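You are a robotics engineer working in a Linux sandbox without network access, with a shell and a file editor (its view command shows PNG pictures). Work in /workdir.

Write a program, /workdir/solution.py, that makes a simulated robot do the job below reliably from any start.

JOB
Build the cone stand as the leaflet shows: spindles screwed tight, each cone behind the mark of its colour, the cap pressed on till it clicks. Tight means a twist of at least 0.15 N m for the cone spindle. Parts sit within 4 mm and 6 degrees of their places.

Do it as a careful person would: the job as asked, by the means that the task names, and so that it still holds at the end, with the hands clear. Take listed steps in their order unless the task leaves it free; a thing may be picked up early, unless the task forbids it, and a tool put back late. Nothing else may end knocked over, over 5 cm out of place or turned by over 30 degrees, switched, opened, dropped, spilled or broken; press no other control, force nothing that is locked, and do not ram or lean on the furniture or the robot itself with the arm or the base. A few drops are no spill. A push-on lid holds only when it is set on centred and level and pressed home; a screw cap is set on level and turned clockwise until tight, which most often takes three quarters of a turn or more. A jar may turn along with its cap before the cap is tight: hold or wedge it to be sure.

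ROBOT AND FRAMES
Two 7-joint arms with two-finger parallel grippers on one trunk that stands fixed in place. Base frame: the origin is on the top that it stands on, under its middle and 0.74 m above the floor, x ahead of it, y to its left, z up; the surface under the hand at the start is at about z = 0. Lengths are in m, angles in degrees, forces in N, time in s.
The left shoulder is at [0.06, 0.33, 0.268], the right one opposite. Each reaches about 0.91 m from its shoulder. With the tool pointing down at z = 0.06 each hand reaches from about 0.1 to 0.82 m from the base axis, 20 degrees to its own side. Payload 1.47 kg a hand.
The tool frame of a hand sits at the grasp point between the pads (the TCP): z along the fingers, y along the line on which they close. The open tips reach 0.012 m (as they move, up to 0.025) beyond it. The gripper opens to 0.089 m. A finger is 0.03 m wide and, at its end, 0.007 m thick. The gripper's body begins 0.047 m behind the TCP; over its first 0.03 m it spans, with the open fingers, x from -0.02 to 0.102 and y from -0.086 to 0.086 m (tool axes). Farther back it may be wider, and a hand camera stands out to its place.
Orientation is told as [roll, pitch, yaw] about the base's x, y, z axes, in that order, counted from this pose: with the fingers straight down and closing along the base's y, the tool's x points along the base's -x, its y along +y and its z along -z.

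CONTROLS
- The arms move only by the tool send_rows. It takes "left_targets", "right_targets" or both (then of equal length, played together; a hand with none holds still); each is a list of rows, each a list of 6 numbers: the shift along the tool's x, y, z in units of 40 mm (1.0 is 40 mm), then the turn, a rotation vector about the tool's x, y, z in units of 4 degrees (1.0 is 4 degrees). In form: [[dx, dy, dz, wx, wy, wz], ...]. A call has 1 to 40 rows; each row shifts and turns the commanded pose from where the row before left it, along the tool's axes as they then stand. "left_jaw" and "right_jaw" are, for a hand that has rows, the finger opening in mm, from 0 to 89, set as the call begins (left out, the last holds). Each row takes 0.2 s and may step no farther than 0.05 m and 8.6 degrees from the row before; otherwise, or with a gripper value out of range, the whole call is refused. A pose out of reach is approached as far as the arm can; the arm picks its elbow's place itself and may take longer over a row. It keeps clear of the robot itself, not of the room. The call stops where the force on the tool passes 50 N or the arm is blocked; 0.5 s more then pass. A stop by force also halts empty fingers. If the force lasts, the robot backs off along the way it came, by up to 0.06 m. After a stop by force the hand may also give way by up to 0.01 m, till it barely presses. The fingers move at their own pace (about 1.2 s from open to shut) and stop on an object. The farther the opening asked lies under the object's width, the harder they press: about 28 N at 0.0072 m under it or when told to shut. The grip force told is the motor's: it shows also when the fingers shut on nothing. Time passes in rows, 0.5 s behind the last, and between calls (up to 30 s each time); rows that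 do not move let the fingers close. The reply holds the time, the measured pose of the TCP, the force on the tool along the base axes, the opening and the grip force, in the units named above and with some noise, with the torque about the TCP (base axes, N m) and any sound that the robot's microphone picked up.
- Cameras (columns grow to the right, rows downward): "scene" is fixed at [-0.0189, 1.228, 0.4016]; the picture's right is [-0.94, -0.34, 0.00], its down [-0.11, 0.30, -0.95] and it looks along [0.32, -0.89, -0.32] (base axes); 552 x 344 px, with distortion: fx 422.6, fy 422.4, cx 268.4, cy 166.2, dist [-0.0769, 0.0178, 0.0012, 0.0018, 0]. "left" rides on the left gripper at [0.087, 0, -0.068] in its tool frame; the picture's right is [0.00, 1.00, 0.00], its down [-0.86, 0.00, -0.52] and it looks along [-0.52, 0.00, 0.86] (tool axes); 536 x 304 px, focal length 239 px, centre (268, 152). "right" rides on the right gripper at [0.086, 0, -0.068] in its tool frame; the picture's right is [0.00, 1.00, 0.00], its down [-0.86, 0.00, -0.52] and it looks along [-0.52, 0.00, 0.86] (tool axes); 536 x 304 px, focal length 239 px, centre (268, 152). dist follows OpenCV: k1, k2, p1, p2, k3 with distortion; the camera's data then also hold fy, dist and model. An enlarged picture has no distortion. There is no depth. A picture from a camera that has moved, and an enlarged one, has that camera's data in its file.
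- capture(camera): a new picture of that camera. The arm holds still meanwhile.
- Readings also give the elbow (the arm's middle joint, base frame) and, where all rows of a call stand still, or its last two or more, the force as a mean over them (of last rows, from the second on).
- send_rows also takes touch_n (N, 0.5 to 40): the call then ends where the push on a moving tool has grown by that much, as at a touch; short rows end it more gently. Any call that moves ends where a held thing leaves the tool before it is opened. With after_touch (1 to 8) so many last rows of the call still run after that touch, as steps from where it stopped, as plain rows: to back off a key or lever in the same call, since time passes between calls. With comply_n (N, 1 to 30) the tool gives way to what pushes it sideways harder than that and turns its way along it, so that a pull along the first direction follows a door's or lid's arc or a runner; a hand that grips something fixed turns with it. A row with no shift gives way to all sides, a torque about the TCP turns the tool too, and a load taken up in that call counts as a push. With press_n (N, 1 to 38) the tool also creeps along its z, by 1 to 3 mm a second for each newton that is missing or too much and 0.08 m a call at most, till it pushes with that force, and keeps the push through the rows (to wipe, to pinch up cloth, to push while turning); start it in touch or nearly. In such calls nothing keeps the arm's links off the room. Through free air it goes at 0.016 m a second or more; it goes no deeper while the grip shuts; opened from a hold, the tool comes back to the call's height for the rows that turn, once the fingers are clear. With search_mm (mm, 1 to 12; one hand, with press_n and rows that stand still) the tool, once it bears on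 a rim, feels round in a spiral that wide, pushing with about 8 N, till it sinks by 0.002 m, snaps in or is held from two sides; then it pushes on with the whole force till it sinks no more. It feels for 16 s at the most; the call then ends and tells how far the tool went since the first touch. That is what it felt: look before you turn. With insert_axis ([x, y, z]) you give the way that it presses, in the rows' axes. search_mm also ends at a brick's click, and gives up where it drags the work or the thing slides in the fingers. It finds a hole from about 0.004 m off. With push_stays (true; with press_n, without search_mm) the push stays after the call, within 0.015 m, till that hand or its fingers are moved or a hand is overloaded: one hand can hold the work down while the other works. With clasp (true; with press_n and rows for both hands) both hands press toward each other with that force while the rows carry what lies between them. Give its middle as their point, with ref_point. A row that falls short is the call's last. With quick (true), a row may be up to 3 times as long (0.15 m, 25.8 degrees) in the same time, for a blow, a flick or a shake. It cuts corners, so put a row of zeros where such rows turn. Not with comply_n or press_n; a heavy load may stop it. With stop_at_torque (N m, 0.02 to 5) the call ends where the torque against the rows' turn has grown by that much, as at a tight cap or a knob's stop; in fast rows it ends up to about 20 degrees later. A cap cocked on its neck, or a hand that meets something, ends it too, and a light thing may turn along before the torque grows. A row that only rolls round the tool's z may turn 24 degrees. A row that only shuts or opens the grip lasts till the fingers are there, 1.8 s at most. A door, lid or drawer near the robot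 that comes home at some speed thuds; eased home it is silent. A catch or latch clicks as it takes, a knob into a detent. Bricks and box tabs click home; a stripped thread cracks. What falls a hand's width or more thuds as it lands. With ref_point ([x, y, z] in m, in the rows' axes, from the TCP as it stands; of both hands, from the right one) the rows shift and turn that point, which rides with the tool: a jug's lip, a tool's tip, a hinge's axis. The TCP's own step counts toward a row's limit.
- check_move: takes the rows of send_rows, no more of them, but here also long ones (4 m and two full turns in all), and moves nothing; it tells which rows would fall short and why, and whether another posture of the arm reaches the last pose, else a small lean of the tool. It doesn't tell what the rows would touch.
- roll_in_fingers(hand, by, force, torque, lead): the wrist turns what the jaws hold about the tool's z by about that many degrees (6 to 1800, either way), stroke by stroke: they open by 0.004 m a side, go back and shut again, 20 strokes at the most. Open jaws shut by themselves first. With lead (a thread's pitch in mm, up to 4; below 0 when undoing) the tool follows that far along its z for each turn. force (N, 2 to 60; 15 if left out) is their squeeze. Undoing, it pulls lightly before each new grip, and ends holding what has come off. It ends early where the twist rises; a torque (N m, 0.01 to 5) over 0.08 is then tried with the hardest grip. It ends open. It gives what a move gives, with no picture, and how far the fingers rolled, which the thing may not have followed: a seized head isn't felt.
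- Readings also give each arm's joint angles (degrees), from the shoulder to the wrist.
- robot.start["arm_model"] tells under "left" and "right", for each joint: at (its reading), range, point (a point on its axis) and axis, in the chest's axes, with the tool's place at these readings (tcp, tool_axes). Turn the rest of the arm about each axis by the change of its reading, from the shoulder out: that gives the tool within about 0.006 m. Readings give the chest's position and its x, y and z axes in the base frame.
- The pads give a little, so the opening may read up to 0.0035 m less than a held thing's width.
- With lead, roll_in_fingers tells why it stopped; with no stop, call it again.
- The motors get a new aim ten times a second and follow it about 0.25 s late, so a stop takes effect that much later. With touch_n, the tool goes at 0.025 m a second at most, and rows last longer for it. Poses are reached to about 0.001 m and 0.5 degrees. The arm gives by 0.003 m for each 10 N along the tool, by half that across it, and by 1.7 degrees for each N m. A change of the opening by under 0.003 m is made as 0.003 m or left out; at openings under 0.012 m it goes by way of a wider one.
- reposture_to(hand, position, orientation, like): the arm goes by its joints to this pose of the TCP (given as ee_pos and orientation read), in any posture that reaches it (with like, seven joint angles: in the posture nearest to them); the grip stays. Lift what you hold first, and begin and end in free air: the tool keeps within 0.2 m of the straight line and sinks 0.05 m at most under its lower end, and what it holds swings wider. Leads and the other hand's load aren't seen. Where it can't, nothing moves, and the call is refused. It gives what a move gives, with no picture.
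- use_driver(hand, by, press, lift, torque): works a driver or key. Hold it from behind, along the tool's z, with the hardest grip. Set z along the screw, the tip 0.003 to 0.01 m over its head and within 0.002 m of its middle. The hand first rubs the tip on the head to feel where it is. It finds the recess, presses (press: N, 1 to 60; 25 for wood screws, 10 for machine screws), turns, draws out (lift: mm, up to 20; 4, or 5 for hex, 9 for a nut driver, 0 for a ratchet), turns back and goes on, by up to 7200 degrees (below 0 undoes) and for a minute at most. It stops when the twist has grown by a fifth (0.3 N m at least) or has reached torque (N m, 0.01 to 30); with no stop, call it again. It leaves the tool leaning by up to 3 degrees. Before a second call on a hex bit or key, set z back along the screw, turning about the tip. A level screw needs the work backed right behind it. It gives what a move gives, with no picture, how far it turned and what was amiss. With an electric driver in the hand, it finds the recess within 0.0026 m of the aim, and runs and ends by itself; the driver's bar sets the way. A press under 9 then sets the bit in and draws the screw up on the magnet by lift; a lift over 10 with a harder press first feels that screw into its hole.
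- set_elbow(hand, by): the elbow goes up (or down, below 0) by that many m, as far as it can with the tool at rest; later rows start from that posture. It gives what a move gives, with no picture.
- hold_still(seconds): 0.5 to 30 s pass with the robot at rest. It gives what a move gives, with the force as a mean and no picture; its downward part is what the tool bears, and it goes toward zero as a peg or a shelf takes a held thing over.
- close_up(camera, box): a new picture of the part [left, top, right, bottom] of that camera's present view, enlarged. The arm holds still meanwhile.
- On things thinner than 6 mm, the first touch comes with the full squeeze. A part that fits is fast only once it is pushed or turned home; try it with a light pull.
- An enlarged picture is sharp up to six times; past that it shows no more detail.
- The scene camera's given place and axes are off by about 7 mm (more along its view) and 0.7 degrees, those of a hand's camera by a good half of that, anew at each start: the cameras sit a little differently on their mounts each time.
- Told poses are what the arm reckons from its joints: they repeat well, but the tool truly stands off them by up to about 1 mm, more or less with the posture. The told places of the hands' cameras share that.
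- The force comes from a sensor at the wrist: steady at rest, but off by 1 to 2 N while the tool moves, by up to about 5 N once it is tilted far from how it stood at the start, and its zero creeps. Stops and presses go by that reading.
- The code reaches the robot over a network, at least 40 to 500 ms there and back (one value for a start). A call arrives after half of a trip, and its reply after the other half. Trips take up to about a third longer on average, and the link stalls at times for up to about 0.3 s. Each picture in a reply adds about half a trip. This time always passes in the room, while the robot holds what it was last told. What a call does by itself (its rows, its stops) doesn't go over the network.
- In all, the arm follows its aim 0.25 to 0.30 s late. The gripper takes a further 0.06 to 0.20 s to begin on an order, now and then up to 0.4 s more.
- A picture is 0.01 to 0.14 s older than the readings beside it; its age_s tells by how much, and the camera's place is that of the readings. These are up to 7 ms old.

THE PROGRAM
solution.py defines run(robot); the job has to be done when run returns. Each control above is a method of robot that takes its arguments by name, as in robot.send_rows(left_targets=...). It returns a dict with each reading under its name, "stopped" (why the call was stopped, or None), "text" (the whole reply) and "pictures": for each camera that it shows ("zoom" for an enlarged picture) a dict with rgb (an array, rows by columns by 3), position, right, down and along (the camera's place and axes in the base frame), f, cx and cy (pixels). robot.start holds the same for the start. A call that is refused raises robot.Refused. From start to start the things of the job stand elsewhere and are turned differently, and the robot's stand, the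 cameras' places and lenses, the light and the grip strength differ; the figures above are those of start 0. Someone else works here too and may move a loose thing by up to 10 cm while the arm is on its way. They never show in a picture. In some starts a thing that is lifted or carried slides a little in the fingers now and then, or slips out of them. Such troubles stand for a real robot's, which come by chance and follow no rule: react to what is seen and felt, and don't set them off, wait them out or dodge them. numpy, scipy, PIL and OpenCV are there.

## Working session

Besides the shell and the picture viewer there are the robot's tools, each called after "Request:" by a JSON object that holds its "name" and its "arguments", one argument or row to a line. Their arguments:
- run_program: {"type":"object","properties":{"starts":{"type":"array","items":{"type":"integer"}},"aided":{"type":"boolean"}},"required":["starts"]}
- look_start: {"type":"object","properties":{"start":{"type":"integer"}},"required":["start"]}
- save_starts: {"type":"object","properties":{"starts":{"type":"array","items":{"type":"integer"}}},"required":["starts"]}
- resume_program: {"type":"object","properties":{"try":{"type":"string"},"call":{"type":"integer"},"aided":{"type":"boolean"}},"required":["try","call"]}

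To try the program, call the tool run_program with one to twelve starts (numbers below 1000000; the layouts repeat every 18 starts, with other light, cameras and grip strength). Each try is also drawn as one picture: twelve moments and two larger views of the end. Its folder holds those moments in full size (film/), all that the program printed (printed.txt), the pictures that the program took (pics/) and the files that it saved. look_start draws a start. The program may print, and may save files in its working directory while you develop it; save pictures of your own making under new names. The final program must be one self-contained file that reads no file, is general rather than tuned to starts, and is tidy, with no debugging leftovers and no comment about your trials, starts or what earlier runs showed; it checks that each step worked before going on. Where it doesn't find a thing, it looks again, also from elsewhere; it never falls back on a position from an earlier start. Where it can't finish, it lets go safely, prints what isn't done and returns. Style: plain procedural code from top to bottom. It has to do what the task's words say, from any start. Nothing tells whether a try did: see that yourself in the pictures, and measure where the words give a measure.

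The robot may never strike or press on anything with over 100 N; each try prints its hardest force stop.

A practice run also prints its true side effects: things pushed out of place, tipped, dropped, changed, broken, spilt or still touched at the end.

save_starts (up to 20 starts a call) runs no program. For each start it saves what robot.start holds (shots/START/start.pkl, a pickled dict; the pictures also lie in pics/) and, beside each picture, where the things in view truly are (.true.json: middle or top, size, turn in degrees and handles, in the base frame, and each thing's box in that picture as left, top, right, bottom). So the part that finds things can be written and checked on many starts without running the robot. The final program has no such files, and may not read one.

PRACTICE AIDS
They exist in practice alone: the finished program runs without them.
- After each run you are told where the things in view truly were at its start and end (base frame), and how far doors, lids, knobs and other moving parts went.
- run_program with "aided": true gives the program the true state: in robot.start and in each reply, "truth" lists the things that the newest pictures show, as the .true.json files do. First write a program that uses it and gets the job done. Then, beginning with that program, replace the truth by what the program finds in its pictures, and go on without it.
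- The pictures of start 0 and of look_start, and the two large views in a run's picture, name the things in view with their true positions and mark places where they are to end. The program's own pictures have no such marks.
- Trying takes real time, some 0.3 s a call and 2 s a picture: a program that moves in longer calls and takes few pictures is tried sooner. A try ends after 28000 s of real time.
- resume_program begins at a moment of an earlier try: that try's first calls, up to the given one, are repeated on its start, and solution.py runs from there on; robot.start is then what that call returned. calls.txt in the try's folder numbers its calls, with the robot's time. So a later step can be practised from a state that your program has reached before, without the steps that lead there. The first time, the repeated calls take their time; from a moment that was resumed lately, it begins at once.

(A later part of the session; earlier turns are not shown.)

```bash
cd /workdir && cat src/10_shapes.py src/20_arm.py src/30_move.py
```

```text
"""Builds the cone stand in the leaflet's order.

Every thing is a pose and a few convex pieces. The same pieces are laid over the hand cameras'
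pictures to measure where the thing is, and are used to keep the hands clear of it.
Poses are 4 x 4 matrices in the base frame, in metres; angles are in degrees.
"""
import itertools
from types import SimpleNamespace

import cv2
import numpy as np
from numpy.linalg import inv, norm
from scipy.spatial import ConvexHull
from scipy.spatial.transform import Rotation

HANDS = ("left", "right")
state = SimpleNamespace()


class Failed(Exception):
    """A step cannot be done."""


# ---------------------------------------------------------------- poses

DOWN = np.diag([-1.0, 1.0, -1.0, 1.0])


def shift(x=0.0, y=0.0, z=0.0):
    pose = np.eye(4)
    pose[:3, 3] = x, y, z
    return pose


def turn(x=0.0, y=0.0, z=0.0):
    pose = np.eye(4)
    pose[:3, :3] = Rotation.from_rotvec([x, y, z], degrees=True).as_matrix()
    return pose


def apply(pose, points):
    return np.asarray(points) @ pose[:3, :3].T + pose[:3, 3]


def rotation_vector(pose):
    return Rotation.from_matrix(pose[:3, :3]).as_rotvec(degrees=True)


def heading(vector):
    return np.degrees(np.arctan2(vector[1], vector[0]))


def wrapped(angle):
    return (angle + 180) % 360 - 180


def lean(pose):
    """How far the pose's z axis is from upright."""
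    return np.degrees(np.arccos(np.clip(pose[2, 2], -1, 1)))


def apart(a, b):
    return norm(a[:3, 3] - b[:3, 3])


def is_like(a, b, distance, angle):
    return apart(a, b) < distance and norm(rotation_vector(inv(a) @ b)) < angle


def raised(pose, by):
    return shift(z=by) @ pose


def level(pose):
    """The frame at the pose's origin with the base's axes."""
    return shift(*pose[:3, 3])


# ---------------------------------------------------------------- shapes (in mm)

# A tone is the mix of red, green and blue in which a piece is brighter than what lies round it,
# and then the weight given to an edge of any other colour.
LIGHT, DARK = (0.34, 0.33, 0.33, 0), (-0.34, -0.33, -0.33, 0)
WARM, BLUE = (1.0, 0.0, -1.0, 0), (-0.8, 0.0, 0.8, 0)
RED, YELLOW, GREEN = (1.0, -0.7, -0.3, 0), (0.5, 0.5, -1.0, 0), (-1.0, 0.7, 0.3, 0)
CREAM, PAINT, CHROME = (1.0, 0.3, -0.9, 0), (1.0, 0.3, -0.9, 0.3), (0, 0, 0, 0.4)


def block(length, width, bottom, top, x=0, y=0):
    return np.array([[x + a * length / 2, y + b * width / 2, z]
                     for a in (-1, 1) for b in (-1, 1) for z in {bottom, top}], float)


def lathe(*profile, x=0, y=0):
    angles = np.linspace(0, 2 * np.pi, 36, endpoint=False)
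    return np.array([[x + r * np.cos(a), y + r * np.sin(a), z] for r, z in profile for a in angles])


def piece(points, tone=None, solid=True):
    """A convex piece. Its outline is looked for if it has a tone; if solid it hides and blocks."""
    points = np.asarray(points, float) / 1000
    planes = np.unique(ConvexHull(points).equations.round(7), axis=0) if solid else None
    return SimpleNamespace(points=points, tone=tone, planes=planes)


def face(points, tone):
    return piece(points, tone, solid=False)


def cone_shape(tone):
    return [piece(lathe((45.7, 0), (45.7, 5), (30, 26)), GREEN),
            piece(lathe((26, 26), (26, 136), (23.7, 153), (13.8, 165)), tone),
            piece(lathe((13.4, 165), (13.4, 172)), GREEN)]


def on_leaflet(left, right, bottom, top, back=0):
    """A rectangle on the leaflet's leaning sheet."""
    return apply(shift(y=back - 96.5) @ turn(x=-27), [[x, 0, z] for x in (left, right) for z in (bottom, top)])


STUD_X, MARK_X, MARK_Y, SLAB_TOP, STUD_TOP, SOCKET_TOP = 85, 32, -55, 18, 42, 52
SHAPES = {
    "base": [piece(block(300, 136, 0, SLAB_TOP)),
             face(block(24, 16, SLAB_TOP, SLAB_TOP, -MARK_X, MARK_Y), WARM),
             face(block(24, 16, SLAB_TOP, SLAB_TOP, MARK_X, MARK_Y), WARM),
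             piece(block(28, 28, SLAB_TOP, SOCKET_TOP), WARM),
             face(block(28, 28, SOCKET_TOP, SOCKET_TOP), LIGHT),
             piece(lathe((4, SLAB_TOP), (4, STUD_TOP - 1), (3, STUD_TOP), x=-STUD_X), LIGHT),
             piece(lathe((4, SLAB_TOP), (4, STUD_TOP - 1), (3, STUD_TOP), x=STUD_X), LIGHT)],
    "leaflet": [piece(np.vstack([on_leaflet(-210, 210, 0, 297), block(420, 193, 0, 0)])),
                face(on_leaflet(25, 175, 12, 82, -0.5), DARK)],
    "backdrop": [piece(block(3000, 200, 0, 1000, y=210))],
    "finished stand": [piece(block(24, 24, 0, 304)), piece(block(190, 24, 280, 296))]
                      + [piece(lathe(*profile, x=x)) for x in (-STUD_X, STUD_X)
                         for profile in (((58, 18), (58, 28), (26, 46)), ((26, 46), (26, 192)))],
    "rack": [piece(block(150, 60, 0, 12), WARM),
             piece(block(44, 44, 12, 33, -45)),
             piece(block(44, 44, 12, 33, 45))],
    "dish": [piece(lathe((52, 0), (54, 3))),
             face(lathe((52, 0), (57.7, 9)), CREAM),
             piece(lathe((12, 3), (12, 14))),
             face(lathe((4.5, 14)), DARK)],
    "spindle": [piece(lathe((12, 0), (12, 20)), BLUE),
                piece(lathe((11, 20), (7.6, 85.5), (2.8, 95)), BLUE)],
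    "red cone": cone_shape(RED),
    "yellow cone": cone_shape(YELLOW),
    "lower pole": [piece(block(16, 16, 0, 150), PAINT),
                   face(block(15.2, 15.2, 150, 150), CHROME)],
    "upper pole": [piece(block(23.6, 23.6, 0, 32), CHROME),
                   piece(block(16, 16, 32, 140), PAINT),
                   face(block(15.2, 15.2, 140, 140), CHROME),
                   piece(block(9.4, 9.4, 140, 163.4), CHROME),
                   face(block(8.2, 8.2, 164, 164), CHROME)],
    "bar": [piece(block(24, 24, 0, 16), CREAM),
            face(block(10.6, 10.6, 16, 16), DARK),
            piece(block(64, 12, 0, 12, -44), CREAM),
            piece(block(64, 12, 0, 12, 44), CREAM),
            piece(lathe((9.5, 0), (9.5, 14), x=-85), RED),
            piece(lathe((9.5, 0), (9.5, 14), x=85), RED)],
    "cap": [piece(lathe((12.25, 0), (12.25, 14.6), (11.4, 16.7), (9.2, 18)), DARK)],
}


def new_thing(kind, pose):
    """A loose thing. Once it is built in it has a carrier and a side, and is done when it is also fast."""
    return SimpleNamespace(kind=kind, pose=pose, pieces=SHAPES[kind], carrier=None, side=None, done=False,
                           lost=False, tried=[], detours=0)


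def corners(thing):
    return np.vstack([p.points for p in thing.pieces])


def middle(thing):
    points = corners(thing)
    return apply(thing.pose, (points.min(0) + points.max(0)) / 2)


def top(thing):
    return apply(thing.pose, corners(thing))[:, 2].max()


def placed_planes(planes, pose):
    normals = planes[:, :3] @ pose[:3, :3].T
    return np.c_[normals, planes[:, 3] - normals @ pose[:3, 3]]


# ---------------------------------------------------------------- the arms' build

def act(control, **arguments):
    try:
        reply = getattr(state.robot, control)(**arguments)
    except state.robot.Refused as refusal:
        raise Failed("the robot refused: %s" % refusal) from refusal
    if "left_ee_pos" in reply:
        state.reading = reply
    return reply


def tcp(hand):
    pose = shift(*state.reading[hand + "_ee_pos"])
    pose[:3, :3] = Rotation.from_euler("xyz", state.reading[hand + "_orientation"], degrees=True).as_matrix()
    return pose @ DOWN


def joints(hand):
    return np.array(state.reading[hand + "_joint angles"], float)


def gap(hand):
    return state.reading[hand + "_finger_gap"]


def force(hand):
    return np.array(state.reading[hand + "_contact_force"], float)


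def other(hand):
    return HANDS[1 - HANDS.index(hand)]


def straight_arm(model, chest):
    """The arm's joint points, axes and tool with all joints at zero."""
    points, axes = np.array(model["point"]) + chest, np.array(model["axis"], float)
    tool = shift(*(np.array(model["tcp"]) + chest))
    tool[:3, :3] = np.array(model["tool_axes"]).T
    for j, angle in enumerate(model["at"]):
        back = shift(*points[j]) @ turn(*(-angle * axes[j] / norm(axes[j]))) @ shift(*-points[j])
        points[j + 1:] = apply(back, points[j + 1:])
        axes[j + 1:] = axes[j + 1:] @ back[:3, :3].T
        tool = back @ tool
    return SimpleNamespace(points=points, signs=axes.round().sum(1), tip=tool[:3, 3], tool=tool[:3, :3].round(),
                           limits=np.array(model["range"], float), shoulder=points[1],
                           column=SimpleNamespace(pose=shift(*points[1, :2]), pieces=COLUMN))


def about(axis, angles):
    """Rotation matrices about x, y or z (0, 1, 2), one for each angle in radians."""
    i, j = (axis + 1) % 3, (axis + 2) % 3
    matrices = np.tile(np.eye(3), (len(angles), 1, 1))
    matrices[:, i, i] = matrices[:, j, j] = np.cos(angles)
    matrices[:, j, i], matrices[:, i, j] = np.sin(angles), -np.sin(angles)
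    return matrices


def forward(hand, postures):
    """The joint points and the tool's pose for each row of joint angles."""
    arm = state.arms[hand]
    angles = np.radians(np.atleast_2d(postures) * arm.signs)
    rotation, points = np.eye(3), [np.tile(arm.points[0], (len(angles), 1))]
    for j, link in enumerate(np.diff(np.vstack([arm.points, arm.tip]), axis=0)):
        rotation = rotation @ about(1 if j % 2 else 2, angles[:, j])
        points.append(points[-1] + rotation @ link)
    poses = np.tile(np.eye(4), (len(angles), 1, 1))
    poses[:, :3, :3], poses[:, :3, 3] = rotation @ arm.tool, points[-1]
    return np.stack(points, 1), poses


def postures(hand, pose):
    """All joint angles that reach the pose, with the last joint taken in small steps."""
    arm = state.arms[hand]
    points, flange = arm.points, pose[:3, :3] @ arm.tool.T
    q7 = np.radians(np.arange(-168, 168.1, 1.5))
    frame6 = flange @ about(2, -q7)
    reach = pose[:3, 3] - flange @ (arm.tip - points[6]) - frame6 @ (points[6] - points[5]) - points[0]
    upper, fore = points[3] - points[0], points[5] - points[3]
    length = norm(reach, axis=1)
    bend = (length ** 2 - upper @ upper - fore @ fore) / (2 * norm(upper) * norm(fore))
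    q4 = np.arccos(np.clip(bend, -1, 1)) + np.arctan2(upper[0], upper[2]) - np.arctan2(fore[0], fore[2])
    elbow = about(1, q4)
    line0 = upper + elbow @ fore
    line0 /= norm(line0, axis=1, keepdims=True)
    side0 = np.cross([0, 1, 0], line0)
    line = reach / length[:, None]
    along = (frame6[:, :, 1] * line).sum(1)
    across = frame6[:, :, 1] - along[:, None] * line
    cosine = -(elbow[:, :, 2] * line0).sum(1) * along / (
        (elbow[:, :, 2] * side0).sum(1) * norm(across, axis=1) + 1e-12)
    across /= norm(across, axis=1, keepdims=True) + 1e-12
    exists = (np.abs(bend) < 1) & (np.abs(cosine) < 1)
    found = []
    for swivel in (1, -1):
        sine = swivel * np.sqrt(np.clip(1 - cosine ** 2, 0, 1))
        side = cosine[:, None] * across + sine[:, None] * np.cross(line, across)
        frame3 = (np.stack([line, side, np.cross(line, side)], 2)
                  @ np.stack([line0, side0, np.cross(line0, side0)], 1))
        wrist = (frame3 @ elbow).transpose(0, 2, 1) @ frame6
        q5, q6 = np.arctan2(-wrist[:, 0, 1], wrist[:, 1, 1]), np.arctan2(-wrist[:, 2, 0], wrist[:, 2, 2])
        for sign in (1, -1):
            q1 = np.arctan2(sign * frame3[:, 1, 2], sign * frame3[:, 0, 2])
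            q2 = sign * np.arccos(np.clip(frame3[:, 2, 2], -1, 1))
            q3 = np.arctan2(sign * frame3[:, 2, 1], -sign * frame3[:, 2, 0])
            found.append(np.stack([q1, q2, q3, q4, q5, q6, q7], 1)[exists])
    found = np.degrees(np.vstack(found)) * arm.signs
    return found[((found > arm.limits[:, 0] + 3) & (found < arm.limits[:, 1] - 3)).all(1)]


def awkwardness(angles):
    """Zero with the elbow up and every joint well within its range."""
    q1, q2, q3, q4, q5, q6, q7 = np.moveaxis(angles, -1, 0)
    return ((np.abs(q3) + np.abs(q5)) / 60 + np.maximum(q4 - 172, 0) / 4 + np.maximum(15 - q4, 0) / 10
            + np.maximum(np.abs(q7) - 120, 0) / 30 + np.maximum(np.abs(q1) - 140, 0) / 20
            + np.maximum(np.abs(q2) - 95, 0) / 10 + np.maximum(15 - q6, 0) / 25)


def posture(hand, pose, near=None):
    """The least awkward joint angles for the pose, or those close to `near`; None if out of reach."""
    found = postures(hand, pose)
    if not len(found):
        return None
    cost = awkwardness(found)
    if near is not None:
        cost = cost + norm(found - near, axis=1) / 20
    return found[cost.argmin()]


# ---------------------------------------------------------------- clearance

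def finger_tip(opening):
    """How far the fingertips reach beyond the TCP."""
    return np.sqrt(0.055 ** 2 - (opening / 2 - 0.0089) ** 2) - 0.030


def balls(xs, ys, zs, radius):
    return np.array([[x, y, z, radius] for x in xs for y in ys for z in zs], float) / 1000


HAND_BODY = np.vstack([
    balls([4], [-26, 0, 26], [-72, -98, -125], 29), balls([0], [0], [-150, -190, -230], 48),
    balls([-44], [-6, 6], [-91, -107], 17), balls([90], [0], [-82], 20),
    balls([42], [0], [-116], 12), balls([58], [0], [-105], 11), balls([73], [0], [-94], 11)])


def hand_balls(opening):
    """The hand as balls (x, y, z, radius) in the tool frame."""
    half, tip = opening * 500, finger_tip(opening) * 1000
    knuckle = np.interp(half, [0, 16, 44.5], [51, 66, 86]), np.interp(half, [0, 16, 44.5], [-38, -45, -67])
    finger = [balls([-11.5, -4, 4, 11.5], [half + 3.5], tip - np.array([3.5, 11, 19, 27, 35]), 3.6),
              balls([0], [half + 6], tip - np.array([16, 28]), 8)]
    for part in np.linspace(0, 1, 4):
        y, z = (1 - part) * np.array([half + 12, tip - 45]) + part * (np.array(knuckle) - [11, 4])
        finger.append(balls([-6, 6], [y], [z], 12))
    finger = np.vstack(finger)
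    return np.vstack([finger, finger * [1, -1, 1, 1], HAND_BODY])


def moved_balls(poses, local):
    poses = np.reshape(poses, (-1, 4, 4))
    centres = local[:, :3] @ poses[:, :3, :3].transpose(0, 2, 1) + poses[:, None, :3, 3]
    return np.c_[centres.reshape(-1, 3), np.tile(local[:, 3], len(poses))]


def arm_balls(hand, angles):
    """Balls along the upper arm and the forearm, for each row of joint angles."""
    points = forward(hand, angles)[0]
    centres = [(1 - part) * points[:, a] + part * points[:, b]
               for a, b in ((1, 3), (3, 5)) for part in (0.2, 0.4, 0.6, 0.8, 1)]
    return np.c_[np.vstack(centres), np.full(len(points) * len(centres), 0.055)]


def robot_balls(hand):
    return np.vstack([moved_balls(tcp(hand), hand_balls(gap(hand))), arm_balls(hand, joints(hand))])


COLUMN = [piece(lathe((64, 0), (64, 12))), piece(lathe((50, 0), (50, 200))),
          piece(lathe((50, 170), (72, 230), (72, 300), (50, 330)))]
MAST = SimpleNamespace(pose=np.eye(4), pieces=[piece(lathe((48, 0), (48, 120))),
                                               piece(lathe((40, 0), (40, 700), x=-20))])
TABLE = SimpleNamespace(pose=np.eye(4), pieces=[piece(block(4000, 4000, -500, 0))])


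def fixtures():
    return [arm.column for arm in state.arms.values()] + [MAST]


def solids(things):
    """For each solid piece: its planes, and the two corners of the box round it."""
    found = []
    for thing in things:
        for part in thing.pieces:
            if part.planes is not None:
                points = apply(thing.pose, part.points)
                found.append((placed_planes(part.planes, thing.pose), points.min(0), points.max(0)))
    return found


def clearance(spheres, obstacles, enough=0.05):
    """The least distance between the balls and the obstacles, told up to `enough`."""
    least, centres, radii = enough, spheres[:, :3], spheres[:, 3]
    low, high = centres - radii[:, None] - enough, centres + radii[:, None] + enough
    for planes, bottom, ceiling in obstacles:
        near = ((high > bottom) & (low < ceiling)).all(1)
        if near.any():
            beyond = (centres[near] @ planes[:, :3].T + planes[:, 3]).max(1)
            boxed = norm(np.maximum(0, np.maximum(bottom - centres[near], centres[near] - ceiling)), axis=1)
            least = min(least, (np.maximum(beyond, np.where(boxed > 0, boxed, -1)) - radii[near]).min())
    return least


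def ball_clearance(first, second):
    return (norm(first[:, None, :3] - second[:, :3], axis=2) - first[:, None, 3] - second[:, 3]).min()


def line_of(start, end, step=0.012):
    """Poses from start to end, on a straight line and with an even turn."""
    twist = rotation_vector(inv(start) @ end)
    count = int(max(1, np.ceil(apart(start, end) / step), np.ceil(norm(twist) / 8)))
    return [shift(*(end[:3, 3] - start[:3, 3]) * part) @ start @ turn(*twist * part)
            for part in np.linspace(0, 1, count + 1)]


# ---------------------------------------------------------------- moving

def rows_along(poses):
    steps = [inv(a) @ b for a, b in zip(poses, poses[1:])]
    return [np.r_[step[:3, 3] / 0.04, rotation_vector(step) / 4].tolist() for step in steps]


def send(hand, goals, jaw=None, **options):
    """Takes the hand through the poses, one row each, and returns the last reply."""
    if jaw is not None:
        options[hand + "_jaw"] = float(np.clip(jaw * 1000, 0, 89))
    for first in range(0, len(goals), 40):
        part = goals[first:first + 40]
        reply = act("send_rows", **{hand + "_targets": rows_along([state.aims[hand]] + part)}, **options)
        is_free_of_load = norm(force(hand)) < 2
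        state.aims[hand] = part[-1]
        if reply["stopped"] or (is_free_of_load and apart(tcp(hand), part[-1]) > 0.003):
            state.aims[hand] = tcp(hand)
            break
    check_load(hand)
    return reply


def move(hand, goal, step=0.04, **options):
    """Goes in a straight line."""
    return send(hand, line_of(state.aims[hand], goal, step)[1:], **options)


def move_freely(hand, goal, **options):
    """Goes in a straight line on which nothing should be met."""
    reply = move(hand, goal, **options)
    if reply["stopped"] or apart(tcp(hand), goal) > 0.008:
        raise Failed("the %s hand did not get where it should (%s)" % (hand, reply["stopped"] or "out of reach"))


def can_move(hand, *goals):
    poses = [tcp(hand)]
    for goal in goals:
        poses += line_of(poses[-1], goal, 0.03)[1:]
    return "every row is in reach" in act("check_move", **{hand + "_targets": rows_along(poses)[:40]})["text"]


def set_jaw(hand, opening):
    if abs(gap(hand) - opening) > 0.003:
        send(hand, [state.aims[hand]], jaw=opening)


def steady_force(hand):
    act("hold_still", seconds=0.5)
    return force(hand)


def check_load(hand):
    """Keeps a held thing's pose with the hand, and notices if it has left the fingers."""
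    load = state.loads[hand]
    if load:
        load.thing.pose = tcp(hand) @ inv(load.grasp)
        if gap(hand) < 0.006:
            state.loads[hand], state.retreats[hand] = None, raised(tcp(hand), 0.08)
            load.thing.lost = True
            raise Failed("the %s slipped out of the fingers" % load.thing.kind)


def standing_things():
    held = [load.thing for load in state.loads.values() if load]
    return [thing for thing in state.things if not thing.lost and not any(thing is h for h in held)]


def path_clearance(hand, angles, poses):
    """The least room round the hand, its load and the arm on a way."""
    body = hand_balls(gap(hand))
    load = state.loads[hand]
    if load:
        points = apply(inv(load.grasp), corners(load.thing)[::3])
        body = np.vstack([body, np.c_[points, np.full(len(points), 0.003)]])
    body = moved_balls(poses, body)
    links = arm_balls(hand, angles)
    room = solids(standing_things() + [TABLE])
    return min(clearance(np.vstack([body, links]), room), clearance(body, solids(fixtures())) + 0.015,
               ball_clearance(np.vstack([body[::7], links]), robot_balls(other(hand))[::3]) + 0.005)


def crossings(hand, goal, angles):
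    """Ways to cross over to above the goal, the lowest roomy ones first: where each begins and ends, and how."""
    start, now, narrow = tcp(hand), joints(hand), []
    for height in np.arange(min(start[2, 3], goal[2, 3]), 0.56, 0.025):
        first, last = (raised(pose, max(0, height - pose[2, 3])) for pose in (start, goal))
        ends = now if height <= start[2, 3] else posture(hand, first, now), posture(hand, last, angles)
        if ends[0] is not None and ends[1] is not None:
            way = np.linspace(*ends, int(np.abs(ends[1] - ends[0]).max() / 3) + 2)
            room = path_clearance(hand, way, forward(hand, way)[1])
            if room > 0.03:
                yield first, last, ends[1]
            elif room > 0.012:
                narrow.append((height / 50 - room, (first, last, ends[1])))
    yield from (way for _, way in sorted(narrow, key=lambda pair: pair[0]))


def travel(hand, goal, angles=None):
    """Takes the hand to a pose in free air, over whatever stands between."""
    angles = posture(hand, goal) if angles is None else angles
    if angles is None:
        raise Failed("a pose is out of the %s hand's reach" % hand)
    if np.abs(angles - joints(hand)).max() < 25 and apart(tcp(hand), goal) < 0.1:
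        if path_clearance(hand, [joints(hand), angles], line_of(tcp(hand), goal)) > 0.008:
            return move_freely(hand, goal)
    if tcp(hand)[2, 3] < 0.15 and not can_move(hand, raised(tcp(hand), 0.15)):
        move(hand, tcp(hand) @ shift(z=-0.07), 0.01, touch_n=10)
    for first, last, like in crossings(hand, goal, angles):
        if first[2, 3] > tcp(hand)[2, 3] + 0.002:
            move_freely(hand, first)
        orientation = Rotation.from_matrix((last @ DOWN)[:3, :3]).as_euler("xyz", degrees=True)
        try:
            reply = act("reposture_to", hand=hand, position=last[:3, 3].tolist(),
                        orientation=orientation.tolist(), like=like.tolist())
        except Failed:
            continue
        state.aims[hand] = tcp(hand) if reply["stopped"] else last
        check_load(hand)
        if reply["stopped"]:
            raise Failed("the %s arm was stopped on its way (%s)" % (hand, reply["stopped"]))
        return move_freely(hand, goal)
    raise Failed("no clear way for the %s hand" % hand)
```

```bash
cd /workdir && cat src/40_vision.py src/50_find.py
```

```text
# ---------------------------------------------------------------- measuring in pictures

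def mount_of(hand, picture):
    """The camera's told pose in the tool frame."""
    pose = shift(*picture["position"])
    pose[:3, :3] = Rotation.from_matrix(np.array([picture[k] for k in ("right", "down", "along")]).T).as_matrix()
    return inv(tcp(hand)) @ pose


def new_view(hand, picture):
    rgb = np.asarray(picture["rgb"], np.float32)
    return SimpleNamespace(hand=hand, tool=tcp(hand), f=picture["f"], rgb=rgb, size=np.array(rgb.shape[1::-1]),
                           centre=np.array([picture["cx"], picture["cy"]]) - 0.5,
                           smooth=cv2.GaussianBlur(rgb, (0, 0), 0.8),
                           robot=np.vstack([robot_balls(h) for h in HANDS]))


def blank_view(hand, tool):
    """What the whole picture would cover with the tool at this pose."""
    lens = state.lenses[hand]
    return SimpleNamespace(hand=hand, tool=tool, f=lens.f, size=lens.size, centre=lens.centre,
                           robot=moved_balls(tool, hand_balls(gap(hand))))


def camera(view):
    return view.tool @ state.mounts[view.hand]


def project(view, points):
    local = apply(inv(camera(view)), points)
    return view.centre + view.f * local[..., :2] / np.maximum(local[..., 2:], 0.005)


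def on_level(view, pixels, height):
    """Where the rays of these pixels meet a level plane."""
    pixels, eye = np.asarray(pixels, float), camera(view)
    rays = np.concatenate([(pixels - view.centre) / view.f, np.ones(pixels.shape[:-1] + (1,))], -1) @ eye[:3, :3].T
    return eye[:3, 3] + rays * (height - eye[2, 3]) / np.minimum(rays[..., 2:], -1e-3)


def inside(view, pixels, margin=4):
    return ((pixels > margin) & (pixels < view.size - 1 - margin)).all(-1)


def take(hand, points=None, margin=0.012):
    """A new picture: the whole one, or one enlarged round these points."""
    if points is None:
        return new_view(hand, act("capture", camera=hand)["pictures"][hand])
    whole = blank_view(hand, tcp(hand))
    pixels = np.clip(project(whole, points), 0, whole.size)
    border = margin * whole.f / norm(np.mean(points, 0) - camera(whole)[:3, 3])
    share = np.clip(((np.ptp(pixels, axis=0) + 2 * border) / whole.size).max(), 1 / 6, 1)
    corner = np.clip((pixels.min(0) + pixels.max(0) - share * whole.size) / 2, 0, (1 - share) * whole.size)
    box = np.r_[corner, corner + share * whole.size].round(2).tolist()
    return new_view(hand, act("close_up", camera=hand, box=box)["pictures"]["zoom"])


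def hidden(view, points, thing):
    """Which of these points of the thing lie behind the robot or behind a solid piece."""
    eye = camera(view)[:3, 3]
    lengths = norm(points - eye, axis=1)
    rays = (points - eye) / lengths[:, None]
    spheres = view.robot[norm(view.robot[:, :3] - eye, axis=1) > view.robot[:, 3] + 0.02]
    depth = np.clip(rays @ (spheres[:, :3] - eye).T, 0, lengths[:, None])
    squares = ((spheres[:, :3] - eye) ** 2).sum(1) - 2 * depth * (rays @ (spheres[:, :3] - eye).T) + depth ** 2
    covered = (squares < (spheres[:, 3] + 0.002) ** 2).any(1)
    others = [t for t in state.things if t is not thing and not t.lost] + fixtures()
    for owners, swell, short in (([thing], -0.0004, 0), (others, 0.0012, 0.004)):
        for planes, _, _ in solids(owners):
            start = planes[:, :3] @ eye + planes[:, 3] - swell
            slope = rays @ planes[:, :3].T + 1e-12
            crossing = -start / slope
            covered |= (np.where(slope < 0, crossing, 0).max(1)
                        < np.minimum(np.where(slope > 0, crossing, 9).min(1), lengths - short))
    return covered


def outline(thing, view):
    """Points on the thing's outlines that the view shows, their outward normals and their tones."""
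    found, rings = [np.zeros((0, 9))], []
    for part in thing.pieces:
        world = apply(thing.pose, part.points)
        if part.tone is None or apply(inv(camera(view)), world)[:, 2].min() < 0.01:
            continue
        pixels = project(view, world)
        ring = cv2.convexHull(pixels.astype(np.float32), returnPoints=False)[:, 0]
        rings.append((part.tone, pixels[ring].astype(np.float32)))
        ring = np.r_[ring, ring[0]]
        sides = np.diff(pixels[ring], axis=0)
        walked = np.r_[0, np.cumsum(norm(sides, axis=1) + 1e-6)]
        count = int(np.clip(walked[-1] / 5, 20, 90))
        at = (np.arange(count) + 0.5) * walked[-1] / count
        side = np.searchsorted(walked, at) - 1
        part_way = ((at - walked[side]) / np.diff(walked)[side])[:, None]
        points = (1 - part_way) * part.points[ring[side]] + part_way * part.points[ring[side + 1]]
        normals = sides[side, ::-1] * [1, -1] / np.diff(walked)[side, None]
        found.append(np.c_[points, normals, np.tile(part.tone, (count, 1))])
    found = np.vstack(found)
    world = apply(thing.pose, found[:, :3])
    pixels, outer = project(view, world), np.ones(len(world), bool)
    for tone, ring in rings:
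        if not tone[3]:
            same = np.flatnonzero((found[:, 5:] == tone).all(1))
            outer[same] &= np.array([cv2.pointPolygonTest(ring, pixel, True) < 0.3 for pixel in pixels[same].tolist()])
    shown = outer & inside(view, pixels)
    shown[shown] = ~hidden(view, world[shown], thing)
    return SimpleNamespace(points=found[shown, :3], normals=found[shown, 3:5], tones=found[shown, 5:],
                           share=shown.sum() / max(outer.sum(), 1))


def nudge(frame, amounts):
    """A small motion (shifts in m, turns in degrees) about the frame's origin and axes."""
    return frame @ shift(*amounts[:3]) @ turn(*amounts[3:]) @ inv(frame)


def slide(thing, view, frame, span):
    """Moves the thing, within the span, to where its outlines best lie on the picture's edges."""
    seen = outline(thing, view)
    if len(seen.points) < 8:
        return
    some = slice(None, None, len(seen.points) // 130 + 1)
    local = apply(inv(frame) @ thing.pose, seen.points[some])
    free = np.flatnonzero(span)
    steps = 33 if len(free) < 3 else 15
    units = np.zeros((steps ** len(free), 6))
    units[:, free] = list(itertools.product(np.linspace(-1, 1, steps), repeat=len(free)))
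    trials = units * span
    pixels = project(view, apply(frame, local + trials[:, None, :3] + np.cross(np.radians(trials[:, None, 3:]), local)))
    x, y = np.moveaxis(np.clip(pixels.round().astype(int), 0, view.size - 1), -1, 0)
    blur = max(0.8, max(span[:3]) / steps * view.f / norm(middle(thing) - camera(view)[:3, 3]))
    dy, dx = np.gradient(cv2.GaussianBlur(view.rgb, (0, 0), blur), axis=(0, 1))
    score = -0.03 * (units ** 2).sum(1) * len(local)
    for tone in np.unique(seen.tones[some], axis=0):
        own = (seen.tones[some] == tone).all(1)
        drops = []
        for mix in (tone[:3], np.full(3, tone[3] / 2)):
            slope = np.stack([dx @ mix, dy @ mix], -1)
            slope /= norm(slope, axis=2, keepdims=True) + 5 / blur
            drops.append(-(slope[y[:, own], x[:, own]] * seen.normals[some][own]).sum(2))
        score += (np.maximum(drops[0], np.abs(drops[1])) ** 2 * inside(view, pixels[:, own], 0)).sum(1)
    thing.pose = nudge(frame, trials[score.argmax()]) @ thing.pose


def edges(thing, view, reach):
    """For each outline point, the plane through the camera that holds the nearest fitting edge."""
    seen = outline(thing, view)
    pixel = norm(middle(thing) - camera(view)[:3, 3]) / view.f
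    result = SimpleNamespace(view=view, points=seen.points[:0], planes=seen.points[:0], pixel=pixel,
                             misses=np.zeros(0), shown=len(seen.points), share=seen.share)
    if len(seen.points) < 8:
        return result
    radius = int(np.clip(reach / pixel, 3, 30))
    offsets = np.arange(-radius - 1, radius + 2)
    pixels = project(view, apply(thing.pose, seen.points))
    grid = (pixels[:, None] + offsets[:, None] * seen.normals[:, None]).astype(np.float32)
    values = cv2.remap(view.smooth, grid[..., 0], grid[..., 1], cv2.INTER_LINEAR, borderMode=cv2.BORDER_REPLICATE)
    change = (values[:, :-2] - values[:, 2:]) / 2
    drop = np.maximum((change * seen.tones[:, None, :3]).sum(2), norm(change, axis=2) * seen.tones[:, 3:])
    peaks = drop[:, 1:-1] * (drop[:, 1:-1] >= drop[:, :-2]) * (drop[:, 1:-1] >= drop[:, 2:])
    best = (np.sqrt(np.maximum(peaks, 0)) * np.exp(-0.5 * (offsets[2:-2] / radius) ** 2)).argmax(1)
    before, peak, after = (drop[np.arange(len(best)), best + k] for k in range(3))
    misses = offsets[2:-2][best] + np.clip((before - after) / np.minimum(2 * (before + after) - 4 * peak, -1e-6), -1, 1)
    good = (peak > 2) & (peak >= before) & (peak >= after)
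    spots = (pixels + misses[:, None] * seen.normals - view.centre) / view.f
    planes = np.c_[seen.normals, -(spots * seen.normals).sum(1)]
    result.points, result.misses = seen.points[good], misses[good]
    result.planes = (planes / norm(planes, axis=1, keepdims=True))[good]
    return result


def solve(thing, prior, sightings, frame, spread, tolerance, mount_spread=(0,) * 6, play=0):
    """Sets the thing's pose, and if asked the camera's mount, so that outlines lie on their edges.

    The spreads say how far each may differ from what was known; `play` is the error of each told tool pose.
    Blur may make all outlines of a picture a little too wide or too narrow; that is allowed for too.
    """
    hand = sightings[0].view.hand
    mount = state.mounts[hand]
    units = np.tile([1, 1, 1, np.pi / 180, np.pi / 180, np.pi / 180], 2)
    spread = np.r_[spread, mount_spread]
    offset = inv(frame) @ thing.pose @ inv(prior) @ frame
    amounts = np.r_[offset[:3, 3], rotation_vector(offset), np.zeros(6)]
    for _ in range(6):
        normal, wanted = np.eye(12), -np.divide(amounts, spread, out=np.zeros(12), where=spread > 0)
        for sighting in sightings:
            to_camera = inv(camera(sighting.view)) @ frame
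            local = apply(inv(frame) @ thing.pose, sighting.points)
            seen, planes = apply(to_camera, local), sighting.planes
            turned = planes @ to_camera[:3, :3]
            misses = (planes * seen).sum(1)
            slopes = np.c_[turned, np.cross(local, turned), -planes, -np.cross(seen, planes)] * units * spread
            noise = max(0.00015, sighting.pixel / 3)
            weights = 10 / (len(misses) + 10) / noise ** 2 / (1 + (misses / max(tolerance, noise)) ** 2)
            shared = np.c_[planes * play, np.full(len(planes), noise)]
            loose = shared.T * weights
            weighted = slopes.T * weights - (loose @ slopes).T @ np.linalg.solve(loose @ shared + np.eye(4), loose)
            normal += weighted @ slopes
            wanted -= weighted @ misses
        amounts += np.linalg.solve(normal, wanted) * spread
        thing.pose = nudge(frame, amounts[:6]) @ prior
        state.mounts[hand] = mount @ shift(*amounts[6:9]) @ turn(*amounts[9:])


def match(thing, view, frame, spread, span):
    """Fits the thing to the view. The result's `support` is the share of its outline that lies on edges."""
    prior, best = thing.pose, None
    slide(thing, view, frame, np.array(span, float))
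    for start in (thing.pose, prior):
        thing.pose = start
        for reach in (0.003, 0.0015, 0.0008):
            solve(thing, prior, [edges(thing, view, reach)], frame, spread, reach / 4)
        sighting = edges(thing, view, 0.002)
        close = np.abs(sighting.misses) < max(1, 0.0007 / sighting.pixel)
        sighting.support, sighting.pose = close.sum() / max(sighting.shown, 20), thing.pose
        if not best or sighting.support > best.support:
            best = sighting
        if best.support > 0.85:
            break
    thing.pose = best.pose
    return best


# ---------------------------------------------------------------- finding things

# Things known by two spots: their colours, how far apart they are, and the point between them.
PAIRS = {"base": ("yellow", "red", 2 * MARK_X / 1000, np.array([0, MARK_Y, SLAB_TOP]) / 1000),
         "leaflet": ("yellow", "red", 0.086, on_leaflet(100, 100, 47, 47)[0] / 1000),
         "bar": ("red", "red", 0.170, np.array([0, 0, 0.012]))}
# Things known by one patch: its colour, the height of its middle, and the leans at which the thing can rest.
PATCHES = {"rack": ("wood", 0.015, [0]), "dish": ("cream", 0.005, [0]), "cap": ("dark", 0.011, [0]),
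           "spindle": ("blue", 0.042, [0, 93.8]),
           "red cone": ("red", 0.095, [0, 98.6]), "yellow cone": ("yellow", 0.095, [0, 98.6]),
           "lower pole": ("cream", 0.075, [90]), "upper pole": ("cream", 0.085, [92])}


def colour_mask(view, colour):
    """Where the picture has this colour, with the table's grey taken as neutral."""
    pixels = view.smooth[::4, ::4].reshape(-1, 3)
    greys = pixels[(np.ptp(pixels, axis=1) < 0.3 * pixels.max(1)) & (pixels.max(1) > 60)]
    grey = state.greys.setdefault(view.hand, np.median(greys, 0))
    hue, saturation, value = cv2.split(cv2.cvtColor(view.smooth / grey, cv2.COLOR_RGB2HSV))
    if colour == "dark":
        return (value < 0.5) & (saturation < 0.5)
    if colour == "cream":
        return (hue > 15) & (hue < 70) & (saturation > 0.07) & (saturation < 0.35) & (value > 0.8)
    centre, width, least = {"red": (-3, 17, 0.3), "wood": (24, 10, 0.35),
                            "yellow": (48, 14, 0.42), "blue": (210, 20, 0.45)}[colour]
    return (np.abs(wrapped(hue - centre)) < width) & (saturation > least) & (value > 0.3)


def silhouette(view, points):
    return cv2.convexHull(np.clip(project(view, points), -3000, 3000).round().astype(np.int32))


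def patches(view, colour, height):
    """The patches of a colour, taken as lying level at this height."""
    mask = colour_mask(view, colour).astype(np.uint8)
    for thing in standing_things():
        if colour == PATCHES.get(thing.kind, ["cream"])[0]:
            for part in thing.pieces:
                cv2.fillConvexPoly(mask, silhouette(view, apply(thing.pose, part.points)), 0)
    count, labels, sizes, _ = cv2.connectedComponentsWithStats(mask)
    found = []
    for label in np.flatnonzero(sizes[1:, cv2.CC_STAT_AREA] >= 5) + 1:
        points = on_level(view, np.argwhere(labels == label)[:, ::-1], height)[:, :2]
        centre, sides, angle = cv2.minAreaRect(points.astype(np.float32))
        found.append(SimpleNamespace(centre=np.array(centre), length=max(sides), pixels=len(points),
                                     direction=angle + 90 * (sides[1] > sides[0])))
    return found


def guesses(kind, view):
    """Poses at which the picture's colours suggest such a thing."""
    found = []
    if kind in PAIRS:
        *colours, distance, between = PAIRS[kind]
        spots = ([p.centre for p in patches(view, colour, between[2]) if 0.006 < p.length < 0.05] for colour in colours)
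        for first, second in itertools.product(*spots):
            if abs(norm(second - first) / distance - 1) < 0.12:
                found += [shift(*(first + second) / 2) @ turn(z=heading(second - first) + flip) @ shift(*-between[:2])
                          for flip in (0, 180)]
        return found
    colour, height, leans = PATCHES[kind]
    points = corners(new_thing(kind, None))
    for tilt in leans:
        attitude = raised(turn(y=tilt), -apply(turn(y=tilt), points)[:, 2].min())
        anchor = apply(attitude, [0, 0, height])
        for patch, flip in itertools.product(patches(view, colour, anchor[2]), (0, 180)):
            pose = shift(*patch.centre) @ turn(z=patch.direction + flip) @ shift(*-anchor[:2]) @ attitude
            if (tilt or kind == "rack" or not flip) and 0.2 < patch.pixels / (
                    cv2.contourArea(silhouette(view, apply(pose, points))) + 1) < 1.5:
                found.append(pose)
    if kind.endswith("pole"):
        found += [rack.pose @ shift(x, 0, 0.012) for rack in all_of("rack") for x in (-0.045, 0.045)]
    return found


def all_of(kind):
    return [thing for thing in state.things if thing.kind == kind]


def resting_spread(thing):
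    """How a thing that rests on the table may differ from its pose: shifts, then turns."""
    if thing.kind.endswith("pole") and lean(thing.pose) < 10:
        return np.array([0.003, 0.003, 0, 0.3, 0.3, 3])
    is_round = thing.kind in GRIPS and GRIPS[thing.kind].spin < 90 and not 30 < lean(thing.pose) < 150
    return np.array([0.01, 0.01, 0, 0, 0, 0 if is_round else 8])


def match_resting(thing, view, span=0.012):
    spread = resting_spread(thing)
    frame = shift(*features(thing).mean(0)[:2])
    return match(thing, view, frame, spread, [span, span, 0, 0, 0, spread[5] if spread[5] > 3 else 0])


def features(thing):
    return apply(thing.pose, np.vstack([part.points for part in thing.pieces if part.tone]))


def evidence(thing, views):
    """How well the views agree that the thing is about where its pose says."""
    sightings = [match_resting(new_thing(thing.kind, thing.pose), view, 0.006) for view in views]
    shares = np.array([sighting.share for sighting in sightings]) ** 2
    return shares @ [sighting.support for sighting in sightings] / (shares.sum() + 0.15)


def detect(kind, views):
    """The things of this kind that the views show apart from the known ones, the surest first."""
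    found = []
    for view in views:
        for pose in guesses(kind, view):
            thing = new_thing(kind, pose)
            if min(norm(middle(thing) - arm.shoulder) for arm in state.arms.values()) > 0.85:
                continue
            if match_resting(thing, view, 0.02 if kind in ("dish", "red cone", "yellow cone") else 0.008).support < 0.4:
                continue
            spot = np.array([[*middle(thing), 0]])
            taken = kind != "base" and clearance(spot, solids(standing_things() + fixtures())) < 0.002
            twice = any(norm(middle(thing) - middle(t)) < 0.004 and np.allclose(thing.pose, t.pose, atol=0.1)
                        for t in found)
            if not taken and not twice:
                thing.evidence = evidence(thing, views)
                found.append(thing)
    return sorted((thing for thing in found if thing.evidence > 0.45), key=lambda thing: -thing.evidence)
```

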